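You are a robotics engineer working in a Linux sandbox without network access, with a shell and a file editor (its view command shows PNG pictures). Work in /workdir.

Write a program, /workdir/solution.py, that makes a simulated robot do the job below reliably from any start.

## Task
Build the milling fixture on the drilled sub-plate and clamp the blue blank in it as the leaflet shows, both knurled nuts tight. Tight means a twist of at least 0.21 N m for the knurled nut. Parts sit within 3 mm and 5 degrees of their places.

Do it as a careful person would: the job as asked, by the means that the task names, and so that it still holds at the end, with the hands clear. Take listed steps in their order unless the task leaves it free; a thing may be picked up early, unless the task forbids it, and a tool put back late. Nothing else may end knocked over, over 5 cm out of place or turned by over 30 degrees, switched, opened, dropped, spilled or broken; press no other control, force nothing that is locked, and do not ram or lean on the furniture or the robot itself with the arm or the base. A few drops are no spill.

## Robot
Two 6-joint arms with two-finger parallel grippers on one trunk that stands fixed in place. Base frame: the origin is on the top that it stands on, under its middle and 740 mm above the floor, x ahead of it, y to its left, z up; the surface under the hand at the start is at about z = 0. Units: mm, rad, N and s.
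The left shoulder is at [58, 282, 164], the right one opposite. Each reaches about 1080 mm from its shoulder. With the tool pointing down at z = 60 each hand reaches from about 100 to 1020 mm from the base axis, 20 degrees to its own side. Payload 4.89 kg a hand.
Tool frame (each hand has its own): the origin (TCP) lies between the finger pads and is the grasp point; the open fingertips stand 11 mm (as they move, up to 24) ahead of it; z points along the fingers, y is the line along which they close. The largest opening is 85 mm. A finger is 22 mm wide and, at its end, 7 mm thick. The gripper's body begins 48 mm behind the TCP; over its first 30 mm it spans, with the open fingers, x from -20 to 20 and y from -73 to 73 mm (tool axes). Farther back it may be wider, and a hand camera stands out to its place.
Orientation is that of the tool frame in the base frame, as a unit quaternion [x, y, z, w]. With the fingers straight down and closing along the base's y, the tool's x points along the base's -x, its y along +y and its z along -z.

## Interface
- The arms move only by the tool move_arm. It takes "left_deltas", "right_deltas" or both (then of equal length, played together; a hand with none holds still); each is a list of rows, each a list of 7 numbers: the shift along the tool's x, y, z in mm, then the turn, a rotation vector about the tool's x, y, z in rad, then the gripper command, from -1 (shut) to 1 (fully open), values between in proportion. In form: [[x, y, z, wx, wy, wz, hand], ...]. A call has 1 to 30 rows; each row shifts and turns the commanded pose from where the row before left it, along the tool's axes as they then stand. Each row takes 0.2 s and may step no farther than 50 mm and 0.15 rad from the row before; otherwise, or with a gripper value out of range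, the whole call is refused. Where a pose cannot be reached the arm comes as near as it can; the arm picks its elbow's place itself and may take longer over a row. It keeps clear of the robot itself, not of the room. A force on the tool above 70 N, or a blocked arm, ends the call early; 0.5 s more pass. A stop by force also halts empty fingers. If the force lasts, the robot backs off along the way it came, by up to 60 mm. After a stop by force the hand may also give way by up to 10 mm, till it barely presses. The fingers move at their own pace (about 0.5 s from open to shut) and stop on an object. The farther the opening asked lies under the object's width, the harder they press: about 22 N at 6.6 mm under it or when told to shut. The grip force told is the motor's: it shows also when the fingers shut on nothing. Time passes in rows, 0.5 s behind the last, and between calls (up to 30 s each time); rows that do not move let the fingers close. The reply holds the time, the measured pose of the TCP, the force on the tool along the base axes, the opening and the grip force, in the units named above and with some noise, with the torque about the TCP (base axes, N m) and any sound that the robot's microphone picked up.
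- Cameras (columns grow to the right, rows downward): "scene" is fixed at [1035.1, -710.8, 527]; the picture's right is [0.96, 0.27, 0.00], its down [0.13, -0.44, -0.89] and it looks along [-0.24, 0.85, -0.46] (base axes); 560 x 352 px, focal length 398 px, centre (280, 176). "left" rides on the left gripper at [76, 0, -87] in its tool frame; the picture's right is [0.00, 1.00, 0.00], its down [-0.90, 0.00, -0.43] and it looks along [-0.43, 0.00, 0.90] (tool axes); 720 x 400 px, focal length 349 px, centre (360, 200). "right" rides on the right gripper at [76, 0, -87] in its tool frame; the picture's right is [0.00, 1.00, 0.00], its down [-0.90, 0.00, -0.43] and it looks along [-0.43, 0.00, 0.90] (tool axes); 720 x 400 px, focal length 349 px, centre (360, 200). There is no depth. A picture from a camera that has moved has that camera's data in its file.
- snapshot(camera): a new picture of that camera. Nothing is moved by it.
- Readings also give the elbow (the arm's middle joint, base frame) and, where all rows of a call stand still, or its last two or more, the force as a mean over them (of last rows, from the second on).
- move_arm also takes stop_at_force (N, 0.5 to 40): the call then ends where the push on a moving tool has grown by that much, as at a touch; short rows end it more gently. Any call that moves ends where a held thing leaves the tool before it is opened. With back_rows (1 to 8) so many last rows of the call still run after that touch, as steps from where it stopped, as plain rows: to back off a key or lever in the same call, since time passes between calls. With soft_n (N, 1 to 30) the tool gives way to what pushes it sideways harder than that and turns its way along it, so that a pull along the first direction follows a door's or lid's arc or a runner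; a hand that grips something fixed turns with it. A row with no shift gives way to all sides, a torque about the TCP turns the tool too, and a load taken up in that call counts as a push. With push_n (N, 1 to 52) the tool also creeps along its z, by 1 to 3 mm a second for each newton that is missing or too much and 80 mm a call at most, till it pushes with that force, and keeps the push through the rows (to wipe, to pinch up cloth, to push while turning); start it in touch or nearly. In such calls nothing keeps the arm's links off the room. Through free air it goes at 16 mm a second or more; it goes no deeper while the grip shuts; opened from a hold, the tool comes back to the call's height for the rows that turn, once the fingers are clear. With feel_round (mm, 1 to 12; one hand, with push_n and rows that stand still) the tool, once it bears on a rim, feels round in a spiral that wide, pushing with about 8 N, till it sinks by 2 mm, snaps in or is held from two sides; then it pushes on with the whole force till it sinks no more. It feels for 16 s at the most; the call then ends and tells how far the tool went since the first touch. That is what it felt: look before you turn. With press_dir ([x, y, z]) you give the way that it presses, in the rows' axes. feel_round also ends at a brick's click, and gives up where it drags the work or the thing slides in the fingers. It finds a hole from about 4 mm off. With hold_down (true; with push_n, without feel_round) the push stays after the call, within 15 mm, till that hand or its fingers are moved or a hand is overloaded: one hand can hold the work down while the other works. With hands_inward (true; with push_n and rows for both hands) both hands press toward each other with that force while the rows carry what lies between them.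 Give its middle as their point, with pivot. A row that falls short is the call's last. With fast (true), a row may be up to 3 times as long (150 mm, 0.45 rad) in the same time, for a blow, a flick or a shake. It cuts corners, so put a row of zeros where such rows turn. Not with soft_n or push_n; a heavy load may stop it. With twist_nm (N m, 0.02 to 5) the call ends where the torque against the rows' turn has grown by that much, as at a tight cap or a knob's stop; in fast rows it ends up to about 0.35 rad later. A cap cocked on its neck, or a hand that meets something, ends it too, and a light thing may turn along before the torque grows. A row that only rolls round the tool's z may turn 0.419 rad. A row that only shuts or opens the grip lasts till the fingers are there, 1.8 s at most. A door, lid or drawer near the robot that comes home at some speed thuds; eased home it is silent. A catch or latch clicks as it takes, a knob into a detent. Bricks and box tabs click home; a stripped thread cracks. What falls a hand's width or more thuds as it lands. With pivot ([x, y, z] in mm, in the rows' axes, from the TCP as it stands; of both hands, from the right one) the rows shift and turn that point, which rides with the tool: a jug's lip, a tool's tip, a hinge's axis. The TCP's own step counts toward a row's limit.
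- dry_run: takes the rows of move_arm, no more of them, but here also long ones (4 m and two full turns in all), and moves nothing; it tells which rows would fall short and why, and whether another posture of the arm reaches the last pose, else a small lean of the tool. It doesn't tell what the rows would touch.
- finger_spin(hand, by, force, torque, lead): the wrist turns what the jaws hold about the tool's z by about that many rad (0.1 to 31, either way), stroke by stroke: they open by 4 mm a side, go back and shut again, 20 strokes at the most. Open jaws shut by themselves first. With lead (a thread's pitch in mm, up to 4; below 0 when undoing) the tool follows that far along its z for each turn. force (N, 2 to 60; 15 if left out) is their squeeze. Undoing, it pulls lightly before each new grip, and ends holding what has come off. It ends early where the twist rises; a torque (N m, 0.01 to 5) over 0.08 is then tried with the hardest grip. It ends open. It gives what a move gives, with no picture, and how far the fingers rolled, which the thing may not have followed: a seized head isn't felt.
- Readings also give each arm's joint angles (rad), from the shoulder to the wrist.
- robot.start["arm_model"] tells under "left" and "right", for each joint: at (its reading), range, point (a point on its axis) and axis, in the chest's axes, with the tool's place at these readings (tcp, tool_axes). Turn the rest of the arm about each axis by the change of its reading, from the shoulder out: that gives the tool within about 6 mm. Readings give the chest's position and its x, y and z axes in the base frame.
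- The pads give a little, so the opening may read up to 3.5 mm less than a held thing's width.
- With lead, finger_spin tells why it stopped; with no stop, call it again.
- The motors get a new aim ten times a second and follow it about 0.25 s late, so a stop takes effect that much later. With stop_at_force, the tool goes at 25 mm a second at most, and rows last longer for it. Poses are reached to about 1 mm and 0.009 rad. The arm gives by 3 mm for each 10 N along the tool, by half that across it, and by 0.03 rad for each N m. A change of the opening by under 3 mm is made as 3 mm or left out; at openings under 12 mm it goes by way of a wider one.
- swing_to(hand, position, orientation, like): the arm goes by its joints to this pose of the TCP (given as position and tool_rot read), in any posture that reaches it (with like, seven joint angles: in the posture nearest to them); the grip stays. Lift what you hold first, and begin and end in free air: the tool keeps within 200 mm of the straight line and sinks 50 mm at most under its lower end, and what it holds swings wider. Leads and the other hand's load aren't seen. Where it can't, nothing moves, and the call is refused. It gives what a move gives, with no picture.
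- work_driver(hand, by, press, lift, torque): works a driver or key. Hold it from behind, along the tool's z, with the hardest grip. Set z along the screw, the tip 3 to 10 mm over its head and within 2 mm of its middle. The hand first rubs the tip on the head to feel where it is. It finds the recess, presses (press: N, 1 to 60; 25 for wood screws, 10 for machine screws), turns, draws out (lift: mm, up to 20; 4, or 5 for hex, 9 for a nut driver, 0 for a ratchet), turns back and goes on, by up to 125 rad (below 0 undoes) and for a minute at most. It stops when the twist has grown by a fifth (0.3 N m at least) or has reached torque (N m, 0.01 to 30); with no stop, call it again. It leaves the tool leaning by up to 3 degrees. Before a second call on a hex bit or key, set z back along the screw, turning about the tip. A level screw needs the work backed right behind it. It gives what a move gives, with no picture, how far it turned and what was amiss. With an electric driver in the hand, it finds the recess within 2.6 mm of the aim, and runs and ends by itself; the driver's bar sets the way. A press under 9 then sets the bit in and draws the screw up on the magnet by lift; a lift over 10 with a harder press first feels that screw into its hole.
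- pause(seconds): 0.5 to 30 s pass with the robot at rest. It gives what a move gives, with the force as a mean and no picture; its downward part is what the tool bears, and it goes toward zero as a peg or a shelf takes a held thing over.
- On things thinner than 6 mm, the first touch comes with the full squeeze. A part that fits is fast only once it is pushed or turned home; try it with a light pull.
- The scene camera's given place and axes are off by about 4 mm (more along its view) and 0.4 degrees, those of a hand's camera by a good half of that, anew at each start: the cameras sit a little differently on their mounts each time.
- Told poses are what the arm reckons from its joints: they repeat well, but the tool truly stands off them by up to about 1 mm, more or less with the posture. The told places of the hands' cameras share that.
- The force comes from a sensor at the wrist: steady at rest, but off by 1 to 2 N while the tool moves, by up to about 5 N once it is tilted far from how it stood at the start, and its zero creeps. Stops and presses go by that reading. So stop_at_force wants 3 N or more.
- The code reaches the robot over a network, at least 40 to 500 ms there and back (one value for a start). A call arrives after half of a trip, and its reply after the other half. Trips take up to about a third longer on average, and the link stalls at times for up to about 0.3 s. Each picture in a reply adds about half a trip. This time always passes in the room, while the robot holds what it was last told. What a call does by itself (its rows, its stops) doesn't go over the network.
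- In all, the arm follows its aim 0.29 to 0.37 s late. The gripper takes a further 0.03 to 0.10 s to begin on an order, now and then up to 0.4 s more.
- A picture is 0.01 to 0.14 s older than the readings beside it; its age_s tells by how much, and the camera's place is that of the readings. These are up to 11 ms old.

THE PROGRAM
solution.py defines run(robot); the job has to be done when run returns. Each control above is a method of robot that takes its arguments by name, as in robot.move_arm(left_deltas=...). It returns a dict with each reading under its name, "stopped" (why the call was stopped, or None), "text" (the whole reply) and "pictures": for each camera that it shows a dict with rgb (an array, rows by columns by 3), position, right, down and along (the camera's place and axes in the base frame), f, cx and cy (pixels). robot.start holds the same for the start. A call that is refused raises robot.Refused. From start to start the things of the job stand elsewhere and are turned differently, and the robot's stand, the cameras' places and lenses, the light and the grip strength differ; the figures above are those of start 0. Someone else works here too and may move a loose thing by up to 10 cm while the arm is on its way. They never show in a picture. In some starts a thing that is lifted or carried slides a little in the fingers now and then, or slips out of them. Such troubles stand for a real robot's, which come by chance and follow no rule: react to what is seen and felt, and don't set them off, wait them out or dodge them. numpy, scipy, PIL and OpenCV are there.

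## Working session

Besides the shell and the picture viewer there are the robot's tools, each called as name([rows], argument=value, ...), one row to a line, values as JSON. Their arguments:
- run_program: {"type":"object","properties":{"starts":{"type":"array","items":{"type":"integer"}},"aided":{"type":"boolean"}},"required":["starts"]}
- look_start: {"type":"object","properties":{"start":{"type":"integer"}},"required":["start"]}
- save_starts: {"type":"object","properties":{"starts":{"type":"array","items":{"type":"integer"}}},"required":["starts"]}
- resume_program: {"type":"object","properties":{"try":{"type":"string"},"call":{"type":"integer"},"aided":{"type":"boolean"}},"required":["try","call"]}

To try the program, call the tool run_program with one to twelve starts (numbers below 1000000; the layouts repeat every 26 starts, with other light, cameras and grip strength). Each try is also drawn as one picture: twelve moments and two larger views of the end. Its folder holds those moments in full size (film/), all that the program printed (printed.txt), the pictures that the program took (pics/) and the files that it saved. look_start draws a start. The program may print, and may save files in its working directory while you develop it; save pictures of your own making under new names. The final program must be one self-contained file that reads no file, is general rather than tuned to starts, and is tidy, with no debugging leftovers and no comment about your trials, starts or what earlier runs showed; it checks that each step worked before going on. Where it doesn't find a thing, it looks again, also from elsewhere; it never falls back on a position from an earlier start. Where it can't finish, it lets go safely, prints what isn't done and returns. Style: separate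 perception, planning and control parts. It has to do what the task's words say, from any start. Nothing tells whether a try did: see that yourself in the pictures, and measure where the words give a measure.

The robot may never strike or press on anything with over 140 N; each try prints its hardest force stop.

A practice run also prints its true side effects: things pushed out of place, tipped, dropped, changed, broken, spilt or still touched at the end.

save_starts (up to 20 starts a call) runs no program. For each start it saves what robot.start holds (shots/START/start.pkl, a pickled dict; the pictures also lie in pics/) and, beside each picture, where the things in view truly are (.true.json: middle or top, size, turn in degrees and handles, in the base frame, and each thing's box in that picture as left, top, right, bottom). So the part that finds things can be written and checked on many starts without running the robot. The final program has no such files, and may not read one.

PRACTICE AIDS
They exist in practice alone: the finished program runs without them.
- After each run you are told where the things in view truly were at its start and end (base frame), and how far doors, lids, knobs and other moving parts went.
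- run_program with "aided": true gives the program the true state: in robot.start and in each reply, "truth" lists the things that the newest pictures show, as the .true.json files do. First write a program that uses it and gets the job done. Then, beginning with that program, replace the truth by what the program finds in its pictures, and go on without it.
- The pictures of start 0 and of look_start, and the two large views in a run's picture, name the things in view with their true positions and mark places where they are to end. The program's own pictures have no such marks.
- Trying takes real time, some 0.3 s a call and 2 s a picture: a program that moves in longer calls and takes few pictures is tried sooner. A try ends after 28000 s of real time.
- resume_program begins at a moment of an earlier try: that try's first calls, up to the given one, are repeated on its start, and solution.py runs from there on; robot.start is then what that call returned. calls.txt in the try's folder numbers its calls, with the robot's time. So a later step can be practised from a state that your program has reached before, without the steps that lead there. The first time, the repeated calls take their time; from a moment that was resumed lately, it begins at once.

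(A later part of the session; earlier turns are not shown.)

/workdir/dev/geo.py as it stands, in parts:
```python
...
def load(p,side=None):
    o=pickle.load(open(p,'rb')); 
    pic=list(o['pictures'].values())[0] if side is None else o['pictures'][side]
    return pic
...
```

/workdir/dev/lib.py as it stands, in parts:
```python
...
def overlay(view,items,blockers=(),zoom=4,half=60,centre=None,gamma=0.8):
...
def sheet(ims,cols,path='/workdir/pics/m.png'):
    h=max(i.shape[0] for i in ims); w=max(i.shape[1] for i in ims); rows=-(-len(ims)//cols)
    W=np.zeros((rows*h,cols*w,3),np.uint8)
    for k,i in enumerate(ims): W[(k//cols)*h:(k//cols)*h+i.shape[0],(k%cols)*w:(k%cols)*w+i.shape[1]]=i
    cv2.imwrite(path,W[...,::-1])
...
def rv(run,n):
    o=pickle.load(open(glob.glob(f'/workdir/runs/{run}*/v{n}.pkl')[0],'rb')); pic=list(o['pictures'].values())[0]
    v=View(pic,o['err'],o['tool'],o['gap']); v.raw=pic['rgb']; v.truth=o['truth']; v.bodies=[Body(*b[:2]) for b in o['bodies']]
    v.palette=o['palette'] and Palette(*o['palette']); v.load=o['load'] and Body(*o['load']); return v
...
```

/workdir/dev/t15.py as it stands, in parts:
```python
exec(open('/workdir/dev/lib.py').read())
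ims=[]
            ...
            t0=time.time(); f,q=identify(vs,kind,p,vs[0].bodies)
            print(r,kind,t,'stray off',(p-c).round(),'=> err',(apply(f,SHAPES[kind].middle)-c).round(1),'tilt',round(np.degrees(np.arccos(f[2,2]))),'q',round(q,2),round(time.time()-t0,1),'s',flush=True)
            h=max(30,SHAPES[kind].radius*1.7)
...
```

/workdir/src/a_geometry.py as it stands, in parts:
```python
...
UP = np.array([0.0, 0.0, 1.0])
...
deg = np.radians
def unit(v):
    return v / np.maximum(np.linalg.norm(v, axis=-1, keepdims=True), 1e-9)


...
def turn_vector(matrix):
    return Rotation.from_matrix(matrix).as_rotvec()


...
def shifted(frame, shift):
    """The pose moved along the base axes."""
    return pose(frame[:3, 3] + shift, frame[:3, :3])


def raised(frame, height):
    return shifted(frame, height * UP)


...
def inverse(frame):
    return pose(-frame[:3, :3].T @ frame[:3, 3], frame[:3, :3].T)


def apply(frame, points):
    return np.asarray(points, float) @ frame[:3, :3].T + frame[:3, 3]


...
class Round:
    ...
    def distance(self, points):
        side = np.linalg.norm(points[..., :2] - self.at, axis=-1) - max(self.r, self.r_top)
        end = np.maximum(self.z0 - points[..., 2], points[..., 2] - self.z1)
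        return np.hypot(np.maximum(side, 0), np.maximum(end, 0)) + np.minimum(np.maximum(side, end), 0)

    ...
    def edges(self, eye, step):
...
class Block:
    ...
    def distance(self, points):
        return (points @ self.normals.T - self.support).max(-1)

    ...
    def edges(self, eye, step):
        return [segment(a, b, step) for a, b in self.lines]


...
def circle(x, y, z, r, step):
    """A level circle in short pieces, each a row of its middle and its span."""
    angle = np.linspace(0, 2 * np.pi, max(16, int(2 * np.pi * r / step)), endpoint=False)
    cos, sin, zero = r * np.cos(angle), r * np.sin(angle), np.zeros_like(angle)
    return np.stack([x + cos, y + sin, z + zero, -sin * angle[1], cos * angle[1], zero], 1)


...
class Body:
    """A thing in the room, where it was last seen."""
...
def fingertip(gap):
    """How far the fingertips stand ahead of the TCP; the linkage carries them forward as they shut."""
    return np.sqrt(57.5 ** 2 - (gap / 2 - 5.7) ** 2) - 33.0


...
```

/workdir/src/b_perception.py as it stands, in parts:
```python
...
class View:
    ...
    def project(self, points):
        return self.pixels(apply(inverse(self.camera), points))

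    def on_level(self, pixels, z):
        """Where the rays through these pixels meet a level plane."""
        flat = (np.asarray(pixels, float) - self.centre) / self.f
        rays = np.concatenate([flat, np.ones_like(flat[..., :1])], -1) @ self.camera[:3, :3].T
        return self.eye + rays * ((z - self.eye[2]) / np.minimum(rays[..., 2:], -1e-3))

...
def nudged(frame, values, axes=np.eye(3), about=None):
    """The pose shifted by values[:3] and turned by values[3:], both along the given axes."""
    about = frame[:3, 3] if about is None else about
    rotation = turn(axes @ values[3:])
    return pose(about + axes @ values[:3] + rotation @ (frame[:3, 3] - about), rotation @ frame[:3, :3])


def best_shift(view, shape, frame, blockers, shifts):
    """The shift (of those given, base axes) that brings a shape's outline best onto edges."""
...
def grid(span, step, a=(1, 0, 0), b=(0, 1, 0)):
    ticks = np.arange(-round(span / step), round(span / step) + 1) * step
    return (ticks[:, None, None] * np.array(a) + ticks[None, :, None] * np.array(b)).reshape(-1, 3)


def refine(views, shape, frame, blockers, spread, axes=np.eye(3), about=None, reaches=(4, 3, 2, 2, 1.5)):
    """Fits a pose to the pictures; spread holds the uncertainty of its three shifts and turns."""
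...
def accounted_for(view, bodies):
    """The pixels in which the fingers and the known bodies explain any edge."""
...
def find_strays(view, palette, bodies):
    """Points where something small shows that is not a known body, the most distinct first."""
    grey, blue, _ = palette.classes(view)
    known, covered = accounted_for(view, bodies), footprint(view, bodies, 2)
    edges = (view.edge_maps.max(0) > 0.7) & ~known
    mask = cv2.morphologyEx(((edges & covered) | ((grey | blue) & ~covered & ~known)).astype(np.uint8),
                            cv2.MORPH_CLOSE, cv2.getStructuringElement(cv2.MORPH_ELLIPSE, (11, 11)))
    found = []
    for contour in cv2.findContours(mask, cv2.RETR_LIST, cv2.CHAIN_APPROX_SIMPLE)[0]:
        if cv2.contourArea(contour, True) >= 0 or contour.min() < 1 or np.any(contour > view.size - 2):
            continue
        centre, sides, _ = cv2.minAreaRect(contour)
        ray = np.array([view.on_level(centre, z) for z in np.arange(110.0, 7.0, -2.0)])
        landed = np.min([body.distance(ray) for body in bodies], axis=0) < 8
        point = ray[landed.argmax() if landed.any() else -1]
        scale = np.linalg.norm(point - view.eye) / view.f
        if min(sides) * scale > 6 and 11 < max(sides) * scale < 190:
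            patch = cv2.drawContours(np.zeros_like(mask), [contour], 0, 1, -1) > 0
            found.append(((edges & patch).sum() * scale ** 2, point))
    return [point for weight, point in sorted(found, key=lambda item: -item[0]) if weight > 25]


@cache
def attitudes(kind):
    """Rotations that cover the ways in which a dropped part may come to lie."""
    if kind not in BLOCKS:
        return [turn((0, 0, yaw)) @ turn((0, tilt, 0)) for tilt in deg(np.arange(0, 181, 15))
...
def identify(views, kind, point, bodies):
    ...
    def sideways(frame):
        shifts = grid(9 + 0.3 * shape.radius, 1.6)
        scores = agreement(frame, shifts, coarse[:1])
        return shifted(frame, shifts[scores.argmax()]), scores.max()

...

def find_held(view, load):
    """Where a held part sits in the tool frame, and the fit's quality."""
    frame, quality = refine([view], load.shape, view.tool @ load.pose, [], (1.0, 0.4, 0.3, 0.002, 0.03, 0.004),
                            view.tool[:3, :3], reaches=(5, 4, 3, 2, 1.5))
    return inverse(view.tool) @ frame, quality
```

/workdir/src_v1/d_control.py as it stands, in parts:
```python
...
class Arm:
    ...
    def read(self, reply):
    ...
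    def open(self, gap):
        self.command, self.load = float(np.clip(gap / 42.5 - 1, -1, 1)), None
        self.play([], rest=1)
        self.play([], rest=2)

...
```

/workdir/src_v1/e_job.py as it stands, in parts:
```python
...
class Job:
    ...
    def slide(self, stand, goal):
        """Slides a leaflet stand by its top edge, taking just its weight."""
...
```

```bash
cd /workdir && sed -i 's/np.arccos(f\[2,2\])/np.arccos(f[2,2].clip(-1,1))/' dev/t15.py && python3 dev/t15.py 53 57 58
```

```text
53 nut ([832.0, 291.0, 9.0], 177.0, 0, [0.0, 18.0]) stray off [ 1.  1. -1.] => err [-0.4  0.4 -0.2] tilt 0 q 0.81 3.7 s
53 nut ([756.0, -100.0, 9.0], 80.0, 180, [0.0, 18.0]) not in both views
53 washer ([853.0, 171.0, 64.0], -122.0, 180, [60.0, 68.0]) stray off [-1. -0.  2.] => err [-1.   0.2 -0.1] tilt 0 q 0.88 2.2 s
53 washer ([861.0, 80.0, 64.0], 155.0, 0, [60.0, 68.0]) stray off [-10.   0.   2.] => err [-0.8  0.5 -0.1] tilt 0 q 0.77 2.2 s
53 strap ([680.0, 195.0, 6.0], 131.0, 180, [0.0, 12.0]) NO STRAY [845.5  170.17  66.  ]
53 strap ([754.0, 192.0, 22.0], -25.0, 23, [-1.0, 45.0]) stray off [  4.   2. -14.] => err [-1.   0.6  0.5] tilt 24 q 0.81 20.6 s
57 button ([641.0, -172.0, 8.0], 37.0, 90, [-1.0, 17.0]) not in both views
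57 button ([848.0, -131.0, 26.0], 128.0, 90, [15.0, 37.0]) stray off [-2. -2. -2.] => err [-0.2  0.2 -0.2] tilt 90 q 0.86 3.5 s
57 button ([864.0, -136.0, 26.0], -9.0, 90, [16.0, 36.0]) stray off [-2. -2. -2.] => err [ 0.   0.5 -0.2] tilt 90 q 0.72 4.0 s
57 button ([912.0, -206.0, 12.0], -136.0, 180, [0.0, 24.0]) stray off [ 2. -1. -4.] => err [ 0.4 -0.1 -0.5] tilt 180 q 0.83 3.1 s
57 pin ([796.0, 45.0, 44.0], 111.0, 0, [24.0, 64.0]) stray off [  3.  -2. -12.] => err [-0.6  0.6 -0.5] tilt 0 q 0.8 5.0 s
57 pin ([800.0, 61.0, 32.0], -5.0, 90, [21.0, 43.0]) stray off [ -6. -23.   0.] => err [-1.6 -5.5 -0.1] tilt 90 q 0.36 4.8 s
57 pin ([795.0, 11.0, 32.0], -180.0, 90, [21.0, 43.0]) stray off [-1. 27.  0.] => err [ 3.4 44.5 -0.1] tilt 90 q 0.36 4.8 s
57 post ([793.0, -69.0, 10.0], -58.0, 90, [-4.0, 24.0]) stray off [-0.  1. -2.] => err [0.3 0.5 0.9] tilt 90 q 0.71 4.4 s
57 post ([827.0, -143.0, 28.0], -178.0, 90, [14.0, 42.0]) stray off [-3.  1. -4.] => err [-0.4  1.2 -0.2] tilt 90 q 0.65 4.3 s
58 button ([869.0, -82.0, 8.0], -47.0, 90, [0.0, 16.0]) stray off [1. 1. 0.] => err [ 0.4  0.2 -0.2] tilt 90 q 0.75 3.5 s
58 button ([817.0, 46.0, 36.0], -53.0, 180, [24.0, 48.0]) stray off [ 0.  0. -4.] => err [ 0.5  1.1 -0.5] tilt 180 q 0.76 3.7 s
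58 button ([860.0, -163.0, 30.0], 132.0, 180, [18.0, 42.0]) stray off [  5. -27.  -6.] => err [-4.6 -9.7 -4.1] tilt 90 q 0.15 3.8 s
58 pin ([810.0, -64.0, 17.0], 159.0, 44, [-5.0, 38.0]) stray off [ 3.  1. -9.] => err [0.5 1.2 0.2] tilt 40 q 0.64 2.9 s
58 pin ([796.0, 62.0, 44.0], -25.0, 0, [24.0, 64.0]) stray off [  3.   1. -12.] => err [ 0.6  1.  -0.5] tilt 0 q 0.88 4.1 s
58 post ([819.0, -150.0, 28.0], 160.0, 90, [16.0, 40.0]) stray off [ 1.  1. -4.] => err [ 1.1  0.8 -0.1] tilt 90 q 0.63 4.5 s
58 post ([830.0, -85.0, 19.0], -167.0, 121, [-7.0, 45.0]) stray off [ -7.  14. -11.] => err [-0.7  0.8  0. ] tilt 122 q 0.58 4.2 s
58 post ([602.0, -130.0, 10.0], -3.0, 90, [-4.0, 24.0]) not in both views
```

```bash
cd /workdir && cat > dev/t16.py <<'E'
exec(open('/workdir/dev/lib.py').read())
ims=[]
run=sys.argv[1]
for n in sys.argv[2:]:
    v=rv(run,int(n)); pts=find_strays(v,v.palette,v.bodies)
    im=v.raw.copy(); m=accounted_for(v,v.bodies); im[m]=(im[m]*0.6+(0,0,100)).clip(0,255)
    for k,p in enumerate(pts):
        u=v.project(p); cv2.circle(im,tuple(map(int,u)),4,(255,0,255),-1); cv2.putText(im,str(k),tuple(map(int,u+6)),0,0.5,(255,255,0),1)
    ims.append(im); print(n,[p.round().tolist() for p in pts])
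sheet(ims,2)
E
python3 dev/t16.py 021_start58 23 24
```

```text
23 [[865.0, -190.0, 24.0], [869.0, -80.0, 8.0]]
24 [[860.0, -161.0, 24.0]]
```

View /workdir/pics/m.png

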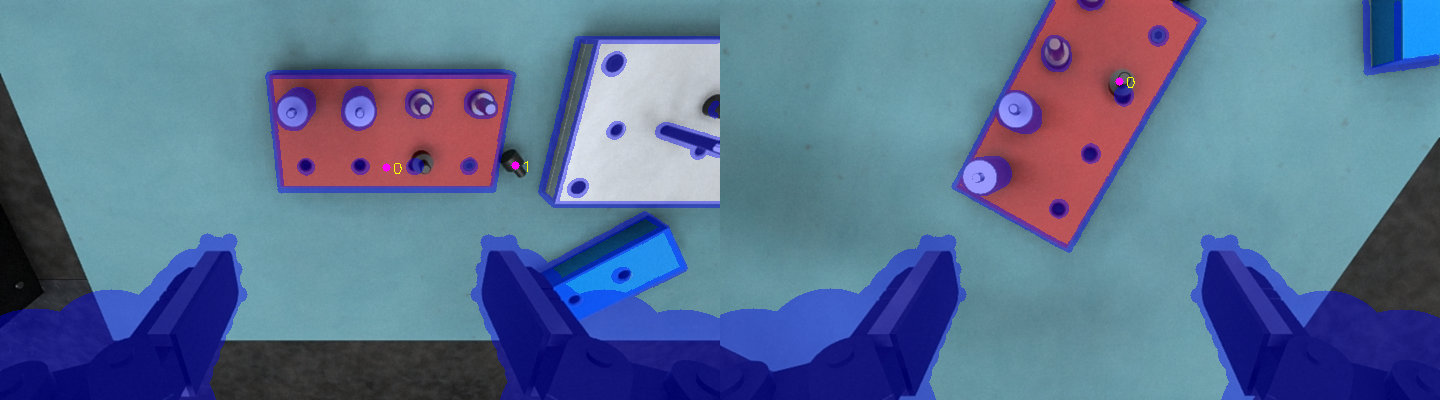

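```bash
cd /workdir && python3 - <<'E'
p='src/b_perception.py'; s=open(p).read()
s=s.replace('''        centre, sides, _ = cv2.minAreaRect(contour)
        ray = np.array([view.on_level(centre, z) for z in np.arange(110.0, 7.0, -2.0)])
        landed = np.min([body.distance(ray) for body in bodies], axis=0) < 8
        point = ray[landed.argmax() if landed.any() else -1]
        scale = np.linalg.norm(point - view.eye) / view.f
        if min(sides) * scale > 6 and 11 < max(sides) * scale < 190:
            patch = cv2.drawContours(np.zeros_like(mask), [contour], 0, 1, -1) > 0
            found.append(((edges & patch).sum() * scale ** 2, point))''','''        patch = cv2.drawContours(np.zeros_like(mask), [contour], 0, 1, -1)
        bulk = cv2.moments(cv2.distanceTransform(patch, cv2.DIST_L2, 3) ** 2)
        centre = np.array([bulk["m10"], bulk["m01"]]) / bulk["m00"]
        ray = np.array([view.on_level(centre, z) for z in np.arange(110.0, 7.0, -2.0)])
        landed = np.min([body.distance(ray) for body in bodies], axis=0) < 8
        point = ray[landed.argmax() if landed.any() else -1]
        scale, sides = np.linalg.norm(point - view.eye) / view.f, cv2.minAreaRect(contour)[1]
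        if min(sides) * scale > 6 and 11 < max(sides) * scale < 190:
            found.append((edges[patch > 0].sum() * scale ** 2, point))''')
s=s.replace("grid(9 + 0.3 * shape.radius, 1.6)","grid(16 + 0.2 * shape.radius, 1.6)")
open(p,'w').write(s)
E
python3 dev/t15.py 53 57 58 | cut -c1-170
```

```text
53 nut ([832.0, 291.0, 9.0], 177.0, 0, [0.0, 18.0]) stray off [ 1.  0. -1.] => err [-0.4  0.4 -0.2] tilt 0 q 0.81 4.2 s
53 nut ([756.0, -100.0, 9.0], 80.0, 180, [0.0, 18.0]) not in both views
53 washer ([853.0, 171.0, 64.0], -122.0, 180, [60.0, 68.0]) stray off [-4. -3.  2.] => err [-1.   0.2 -0.2] tilt 0 q 0.88 2.6 s
53 washer ([861.0, 80.0, 64.0], 155.0, 0, [60.0, 68.0]) stray off [-11.   0.   2.] => err [-0.8  0.5 -0.1] tilt 0 q 0.76 2.8 s
53 strap ([680.0, 195.0, 6.0], 131.0, 180, [0.0, 12.0]) NO STRAY [846.67 168.84  66.  ]
53 strap ([754.0, 192.0, 22.0], -25.0, 23, [-1.0, 45.0]) stray off [  2.  -0. -14.] => err [-1.   0.6  0.5] tilt 24 q 0.81 30.2 s
57 button ([641.0, -172.0, 8.0], 37.0, 90, [-1.0, 17.0]) not in both views
57 button ([848.0, -131.0, 26.0], 128.0, 90, [15.0, 37.0]) stray off [-4. -3. -2.] => err [-0.2  0.2 -0.2] tilt 90 q 0.86 4.5 s
57 button ([864.0, -136.0, 26.0], -9.0, 90, [16.0, 36.0]) stray off [-1. -4. -2.] => err [ 0.   0.5 -0.2] tilt 90 q 0.72 2.8 s
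57 button ([912.0, -206.0, 12.0], -136.0, 180, [0.0, 24.0]) stray off [ 2. -1. -4.] => err [ 0.4 -0.1 -0.5] tilt 180 q 0.83 2.5 s
57 pin ([796.0, 45.0, 44.0], 111.0, 0, [24.0, 64.0]) stray off [  3.  -1. -12.] => err [-0.6  0.5 -0.6] tilt 0 q 0.79 4.0 s
57 pin ([800.0, 61.0, 32.0], -5.0, 90, [21.0, 43.0]) stray off [ -5. -20.   0.] => err [-0.4  1.1 -0.1] tilt 90 q 0.73 5.7 s
57 pin ([795.0, 11.0, 32.0], -180.0, 90, [21.0, 43.0]) stray off [-0. 30.  0.] => err [ 4.6 51.1 -0.1] tilt 90 q 0.73 5.5 s
57 post ([793.0, -69.0, 10.0], -58.0, 90, [-4.0, 24.0]) stray off [ 1.  2. -2.] => err [0.3 0.6 0.6] tilt 90 q 0.71 4.9 s
57 post ([827.0, -143.0, 28.0], -178.0, 90, [14.0, 42.0]) stray off [-1.  1. -4.] => err [-0.4  1.2 -0.2] tilt 90 q 0.66 5.0 s
58 button ([869.0, -82.0, 8.0], -47.0, 90, [0.0, 16.0]) stray off [-1. -1.  0.] => err [ 0.4  0.3 -0.2] tilt 90 q 0.74 4.0 s
58 button ([817.0, 46.0, 36.0], -53.0, 180, [24.0, 48.0]) stray off [ 2. -1. -4.] => err [ 0.5  1.2 -0.7] tilt 180 q 0.76 2.4 s
58 button ([860.0, -163.0, 30.0], 132.0, 180, [18.0, 42.0]) stray off [-0.  2. -6.] => err [ 1.   0.9 -0.7] tilt 180 q 0.8 2.7 s
58 pin ([810.0, -64.0, 17.0], 159.0, 44, [-5.0, 38.0]) stray off [ 3. -0. -9.] => err [0.5 1.2 0.3] tilt 41 q 0.64 5.2 s
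58 pin ([796.0, 62.0, 44.0], -25.0, 0, [24.0, 64.0]) stray off [  3.   1. -12.] => err [ 0.6  1.  -0.5] tilt 0 q 0.88 5.3 s
58 post ([819.0, -150.0, 28.0], 160.0, 90, [16.0, 40.0]) stray off [ 2.  6. -4.] => err [ 1.1  0.8 -0.1] tilt 90 q 0.63 3.7 s
58 post ([830.0, -85.0, 19.0], -167.0, 121, [-7.0, 45.0]) stray off [ -5.  12. -11.] => err [-0.7  0.8 -0. ] tilt 122 q 0.57 2.9 s
58 post ([602.0, -130.0, 10.0], -3.0, 90, [-4.0, 24.0]) not in both views
```

```bash
cd /workdir && cat > dev/t17.py <<'E'
# in-hand fits with a wrong prior
exec(open('/workdir/dev/lib.py').read())
import re
rows=[]
for run in ('020_start29','020_start31','020_start34','020_start32'):
    for l in open(f'/workdir/runs/{run}/log.txt'):
        m=re.search(r'find_held v(\d+)',l)
        if not m: continue
        v=rv(run,int(m[1])); load=v.load; sh=load.shape
        c=min((x for x in v.truth if load.kind in x['name']),key=lambda x:np.linalg.norm(np.array(x['centre'])-v.tool[:3,3]))
        out=[]
        for dz,dx,rot in ((0,0,0),(4,0,0),(8,0,0),(0,4,0),(0,0,12)):
            w=v.tool@load.pose
            w=shifted(nudged(w,np.array([dx,0,0,0,deg(rot),0]),v.tool[:3,:3],apply(w,sh.middle)),dz*UP)
            f,q=find_held(v,Body(load.kind,inverse(v.tool)@w)); w=v.tool@f
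            e=v.tool[:3,:3].T@(apply(w,sh.middle)-c['centre']); t=np.degrees(np.arccos(min(1,w[2,2])))
            out.append((e[0],e[2],t,q))
        rows.append((load.kind,out))
for k in dict.fromkeys(r[0] for r in rows):
    a=np.array([r[1] for r in rows if r[0]==k]); print(k,len(a),'rms x,z,tilt,q per case:',*[np.sqrt((a[:,i]**2).mean(0)).round(1) for i in range(a.shape[1])],'max',np.abs(a[:,0]).max(0)[:3].round(1),'minq',a[:,0,3].min().round(2))
E
python3 dev/t17.py
```

```text
button 14 rms x,z,tilt,q per case: [1.2 0.6 0.5 0.7] [3.  3.7 1.1 0.5] [4.1 7.5 0.6 0.4] [5.2 0.7 0.4 0.3] [ 2.8  0.7 10.2  0.5] max [1.8 1.4 1. ] minq 0.48
pin 8 rms x,z,tilt,q per case: [1.3 0.7 1.1 0.5] [3.  3.  1.1 0.5] [5.1 6.5 1.1 0.4] [5.4 0.8 1.5 0.4] [ 1.6  0.8 10.9  0.5] max [1.8 1.2 1.7] minq 0.24
post 12 rms x,z,tilt,q per case: [1.  0.5 0.8 0.6] [1.9 4.2 1.1 0.4] [2.2 8.1 1.  0.3] [4.3 0.6 0.8 0.2] [ 1.6  0.7 11.   0.2] max [2.6 1.3 1.5] minq 0.41
blank 4 rms x,z,tilt,q per case: [0.9 0.6 1.  0.6] [1.4 3.4 4.3 0.5] [4.  7.2 1.4 0.2] [2.  0.6 2.2 0.4] [1.4 0.7 7.2 0.4] max [1.6 1.1 1.3] minq 0.53
strap 8 rms x,z,tilt,q per case: [1.1 0.7 0.5 0.8] [1.8 3.7 2.4 0.4] [1.6 7.9 2.5 0.3] [3.8 0.5 2.1 0.4] [ 1.3  0.6 11.1  0.4] max [1.9 1.6 0.8] minq 0.69
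washer 8 rms x,z,tilt,q per case: [0.8 0.3 1.7 0.8] [2.  3.8 0.6 0.6] [0.9 8.  0.4 0.3] [4.5 0.3 0.9 0.3] [0.6 0.4 9.3 0.3] max [1.5 0.7 2.2] minq 0.7
nut 12 rms x,z,tilt,q per case: [0.9 0.6 2.5 0.5] [1.1 3.8 2.  0.4] [2.5 7.9 0.7 0.2] [3.3 0.5 1.2 0.2] [0.8 0.5 8.  0.4] max [1.4 1.3 3.1] minq 0.44
```

```bash
cd /workdir && python3 - <<'E'
p='src/b_perception.py'; s=open(p).read()
s=s[:s.index('def find_held')]+'''def find_held(view, load):
    """Where a held part sits in the tool frame, even if it has slid or turned, and the fit's quality."""
    axes, grasp = view.tool[:3, :3], view.tool @ load.pose
    pads = apply(view.tool, (0, 0, fingertip(view.gap) - 6))

    def fitted(frame):
        spread = (1.0, 0.4, 0.3, 0.002, 0.0004 * load.shape.radius, 0.004)
        return refine([view], load.shape, frame, [], spread, axes, pads, reaches=(5, 4, 3, 2, 1.5))

    best, quality = fitted(grasp)
    least, slides = 1.1 * quality + 0.06, np.array([axes @ (x, 0, z) for x in np.arange(-10, 10.1, 0.4)
                                                    for z in np.arange(-4, 15, 0.5)])
    guesses = [best_shift(view, load.shape, nudged(grasp, np.array([0, 0, 0, 0, angle, 0]), axes, pads), [], slides)
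               for angle in deg(np.arange(-21, 22, 3))]
    for guess, _ in sorted(guesses, key=lambda guess: -guess[1])[:5]:
        frame, score = fitted(guess)
        if score - 0.3 * np.linalg.norm(turn_vector(frame[:3, :3] @ grasp[:3, :3].T)) > least:
            best, quality, least = frame, score, score
    return inverse(view.tool) @ best, quality
'''
open(p,'w').write(s)
E
time python3 dev/t17.py
```

```text
button 14 rms x,z,tilt,q per case: [4.  4.2 8.5 0.8] [ 4.3  4.  10.   0.9] [ 4.5  4.2 10.4  0.9] [4.  3.6 9.9 0.8] [1.8 2.8 3.8 0.8] max [ 9.   8.8 18.4] minq 0.7
pin 8 rms x,z,tilt,q per case: [2.  4.4 4.  0.7] [3.4 6.3 4.7 0.7] [2.7 5.  8.3 0.7] [2.8 4.3 5.1 0.7] [4.5 8.4 5.6 0.7] max [3.3 8.9 9. ] minq 0.47
post 12 rms x,z,tilt,q per case: [3.4 2.6 3.9 0.7] [4.5 3.2 7.3 0.7] [4.  3.2 7.4 0.7] [3.  2.9 4.1 0.7] [4.7 4.  4.8 0.7] max [ 9.3  5.8 12.3] minq 0.4
blank 4 rms x,z,tilt,q per case: [1.  0.8 0.9 0.6] [1.  2.5 1.1 0.7] [1.  1.5 0.7 0.7] [0.9 1.  1.8 0.7] [1.  1.3 0.6 0.7] max [1.8 1.2 1.3] minq 0.54
strap 8 rms x,z,tilt,q per case: [1.1 0.7 0.5 0.8] [1.4 1.1 0.5 0.8] [1.4 1.1 0.5 0.8] [1.3 1.1 0.4 0.8] [1.3 1.  0.4 0.8] max [1.9 1.6 0.8] minq 0.69
washer 8 rms x,z,tilt,q per case: [0.8 0.4 0.4 0.7] [1.8 3.3 1.1 0.7] [0.9 1.2 2.4 0.8] [0.9 1.1 2.6 0.8] [1.3 1.5 2.5 0.8] max [1.4 0.8 0.7] minq 0.65
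nut 12 rms x,z,tilt,q per case: [3.4 3.8 0.4 0.7] [3.2 3.5 0.9 0.7] [3.3 3.7 0.9 0.7] [3.4 3.8 2.1 0.7] [3.6 4.  2.9 0.7] max [4.3 5.  0.7] minq 0.55
real	1m46.438s
user	1m45.001s
sys	0m1.568s
```

```bash
cd /workdir && cat > dev/t18.py <<'E'
exec(open('/workdir/dev/lib.py').read())
ims=[]
for run,ns in (('020_start29',(17,23,26,29,32,35,62)),('020_start31',())):
    for n in ns:
        v=rv(run,n); f,q=find_held(v,v.load)
        c=v.project(apply(v.tool@v.load.pose,v.load.shape.middle))
        ims.append(overlay(v,[(v.load.kind,v.tool@v.load.pose)],zoom=2.5,half=75,centre=c)); ims.append(overlay(v,[(v.load.kind,v.tool@f)],zoom=2.5,half=75,centre=c))
sheet(ims,4)
E
python3 dev/t18.py
```

```text
(no output)
```

View /workdir/pics/m.png

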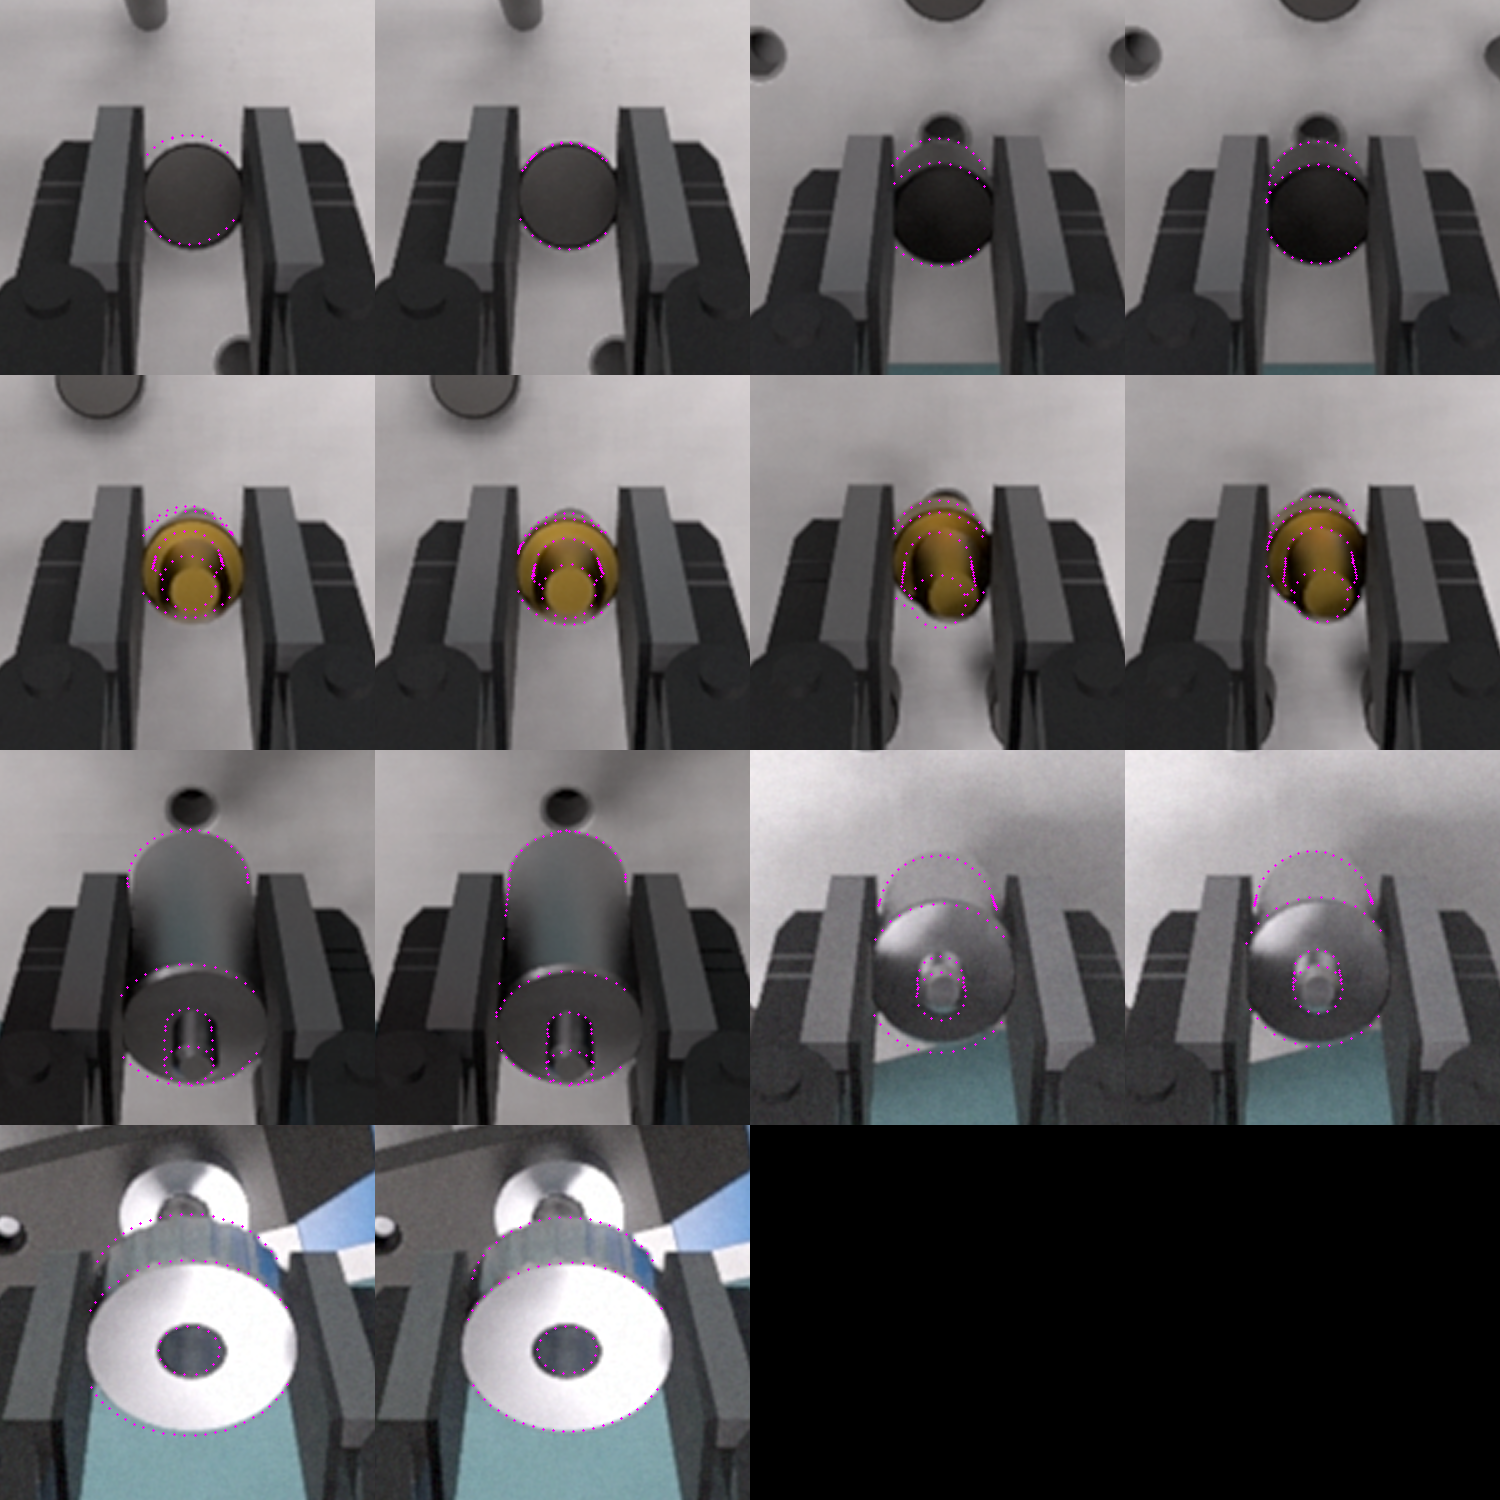

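```bash
cd /workdir && python3 - <<'E'
p='src/b_perception.py'; s=open(p).read()
s=s[:s.index('def find_held')]+'''def find_held(view, load):
    """Where a held part sits in the tool frame, even if it has slid down, and the fit's quality.

    One view does not tell depth, so a small offset is laid to the grasp and a large one to a slide.
    """
    axes, grasp = view.tool[:3, :3], view.tool @ load.pose
    pads = apply(view.tool, (0, 0, fingertip(view.gap) - 6))
    spread = (1.0, 0.4, 0.3, 0.002, 0.0004 * load.shape.radius, 0.004)

    def fitted(slide):
        guess = raised(grasp, -slide)
        frame, quality = refine([view], load.shape, guess, [], spread, axes, pads, (8, 5, 4, 3, 2, 1.5))
        offset = apply(frame @ inverse(guess), pads) - pads
        return quality - 0.025 * (offset @ axes[:, 0]) ** 2 - 0.16 * (slide > 0), frame, quality

    slides = (0, 3, 4.5, 6, 8, 10, 12, 14) if unit(view.eye - pads)[2] < 0.95 else (0,)
    _, frame, quality = max(map(fitted, slides), key=lambda fit: fit[0])
    return inverse(view.tool) @ frame, quality
'''
open(p,'w').write(s)
E
sed -i 's/e=v.tool\[:3,:3\].T@(apply(w,sh.middle)-c\[.centre.\])/e=apply(w,sh.middle)-c["centre"]; e[0]=np.hypot(e[0],e[1])/; s/(0,4,0),(0,0,12)/(0,2.5,0),(0,0,6)/' dev/t17.py; time python3 dev/t17.py
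```

```text
button 14 rms x,z,tilt,q per case: [1.5 2.  0.2 0.7] [1.7 3.8 0.2 0.7] [1.9 6.1 0.2 0.7] [2.8 0.7 0.2 0.6] [2.5 1.6 5.9 0.6] max [2.1 5.  0.4] minq 0.46
pin 8 rms x,z,tilt,q per case: [1.5 0.3 0.3 0.6] [1.8 4.1 0.3 0.5] [1.9 8.1 0.3 0.5] [3.2 1.  0.3 0.4] [1.9 0.3 5.9 0.6] max [2.3 0.6 0.7] minq 0.4
post 12 rms x,z,tilt,q per case: [1.3 0.4 0.5 0.6] [1.4 2.8 0.7 0.6] [1.5 5.  0.6 0.6] [1.7 0.8 0.6 0.6] [1.8 0.8 5.6 0.4] max [2.5 1.  1. ] minq 0.4
blank 4 rms x,z,tilt,q per case: [1.2 0.4 0.9 0.6] [1.2 3.9 5.3 0.5] [1.8 7.5 5.3 0.3] [1.1 0.3 1.5 0.6] [1.4 0.6 0.6 0.6] max [2.  0.5 1.3] minq 0.54
strap 8 rms x,z,tilt,q per case: [1.4 0.7 0.5 0.8] [1.8 1.8 1.  0.8] [1.5 1.2 0.6 0.8] [1.8 0.6 0.9 0.7] [1.4 0.5 1.  0.7] max [2.3 1.6 0.8] minq 0.69
washer 8 rms x,z,tilt,q per case: [1.3 0.4 0.4 0.7] [1.3 1.1 0.4 0.8] [1.6 1.8 0.4 0.8] [1.2 0.5 0.4 0.7] [1.2 0.4 5.8 0.4] max [1.6 0.8 0.7] minq 0.65
nut 12 rms x,z,tilt,q per case: [1.7 0.5 0.4 0.5] [2.6 2.9 0.6 0.6] [2.8 3.3 0.6 0.6] [1.6 0.5 0.4 0.5] [1.2 0.4 5.6 0.4] max [2.7 1.2 0.8] minq 0.43
real	0m18.428s
user	0m18.465s
sys	0m0.139s
```

```bash
cd /workdir && grep -h " locate " runs/020_*/log.txt runs/019_*/log.txt | python3 -c "
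import sys,re,collections
d=collections.defaultdict(list)
for l in sys.stdin:
    m=re.search(r'locate v\d+ (\w+) \[([^\]]*)\].*=> \(\[([^\]]*)\]\S* ([\d.]+)\)',l)
    if m:
        z=float(m[2].split()[2]); d[m[1],'high' if z>20 else 'low'].append(float(m[4]))
for k in sorted(d): print(k,sorted(d[k])[:8],'median',sorted(d[k])[len(d[k])//2],len(d[k]))
"; grep -h "finger_spin\|twist_nm" runs/020_start29/log.txt | cut -c1-420
```

```text
('blank', 'high') [0.52, 0.57, 0.58, 0.58, 0.61, 0.65] median 0.58 6
('blank', 'low') [0.12, 0.65, 0.65, 0.65, 0.66, 0.67, 0.68, 0.68] median 0.68 12
('button', 'high') [0.48, 0.56, 0.57, 0.58, 0.58, 0.6, 0.6, 0.61] median 0.76 43
('button', 'low') [0.75, 0.76, 0.76, 0.78, 0.78, 0.79, 0.79, 0.79] median 0.81 26
('nut', 'high') [0.53, 0.54, 0.55, 0.55, 0.56, 0.56, 0.57, 0.59] median 0.56 10
('nut', 'low') [0.42, 0.46, 0.46, 0.46, 0.47, 0.48, 0.48, 0.49] median 0.5 18
('pin', 'high') [0.42, 0.51, 0.6, 0.64, 0.66, 0.67, 0.69, 0.72] median 0.72 14
('pin', 'low') [0.62, 0.64, 0.65, 0.66, 0.66, 0.68, 0.69, 0.69] median 0.69 14
('post', 'high') [0.42, 0.45, 0.48, 0.5, 0.56, 0.6, 0.6, 0.64] median 0.68 28
('post', 'low') [0.61, 0.62, 0.63, 0.65, 0.65, 0.65, 0.66, 0.66] median 0.66 14
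('strap', 'high') [0.63, 0.69, 0.72, 0.72, 0.72, 0.73, 0.74, 0.75] median 0.73 10
('strap', 'low') [0.59, 0.66, 0.67, 0.68, 0.7, 0.72, 0.72, 0.73] median 0.72 11
('washer', 'high') [0.52, 0.58, 0.59, 0.59, 0.59, 0.6, 0.6, 0.64] median 0.6 10
('washer', 'low') [0.57, 0.59, 0.59, 0.62, 0.64, 0.64, 0.65, 0.7] median 0.64 10
[447 974]       finger_spin {'hand': 'left', 'by': 19.0, 'force': 15.0, 'torque': 0.32, 'lead': 1.25} [834.6, 17.3, 109.9] f [0.0, -1.0, 1.3] tq [0.18, 0.0, 0.0] gap 44.2 fingers rolled: 15.533 strokes: 6
[448 1033]       finger_spin {'hand': 'left', 'by': 19.0, 'force': 15.0, 'torque': 0.32, 'lead': 1.25} [834.7, 17.1, 106.1] f [0.0, -1.2, 0.6] tq [0.21, 0.02, 0.0] gap 44.2 fingers rolled: 15.708 strokes: 6
[449 1067]       finger_spin {'hand': 'left', 'by': 19.0, 'force': 15.0, 'torque': 0.32, 'lead': 1.25} [834.3, 18.0, 105.5] f [-0.5, -1.6, 0.8] tq [0.26, -0.07, 0.02] gap 44.2 fingers rolled: 3.997 strokes: 4 stopped: the twist at the wrist rose to the torque asked for
[452 1072]       move_arm {'twist_nm': 0.25} [834.2, 18.0, 105.6] f [-0.1, -1.0, 0.8] tq [0.25, -0.07, -0.36] gap 28.8 stopped in row 2 (left hand): the torque grew by the amount asked; the commanded pose is now the measured one
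[493 1234]       finger_spin {'hand': 'left', 'by': 19.0, 'force': 15.0, 'torque': 0.32, 'lead': 1.25} [834.8, 201.7, 110.0] f [0.5, -1.1, 1.0] tq [0.2, 0.1, 0.0] gap 44.2 fingers rolled: 15.533 strokes: 6
[494 1295]       finger_spin {'hand': 'left', 'by': 19.0, 'force': 15.0, 'torque': 0.32, 'lead': 1.25} [834.1, 201.4, 107.1] f [0.2, -0.8, 0.9] tq [0.15, 0.03, 0.01] gap 44.2 fingers rolled: 15.708 strokes: 6
[495 1330]       finger_spin {'hand': 'left', 'by': 19.0, 'force': 15.0, 'torque': 0.32, 'lead': 1.25} [834.6, 201.9, 105.8] f [0.1, -0.5, 1.0] tq [0.07, 0.0, -0.01] gap 44.2 fingers rolled: 3.997 strokes: 4 stopped: the twist at the wrist rose to the torque asked for
[498 1333]       move_arm {'twist_nm': 0.25} [834.5, 201.9, 105.9] f [0.0, -1.2, 1.0] tq [0.26, -0.01, -0.38] gap 28.8 stopped in row 2 (left hand): the torque grew by the amount asked; the commanded pose is now the measured one
```

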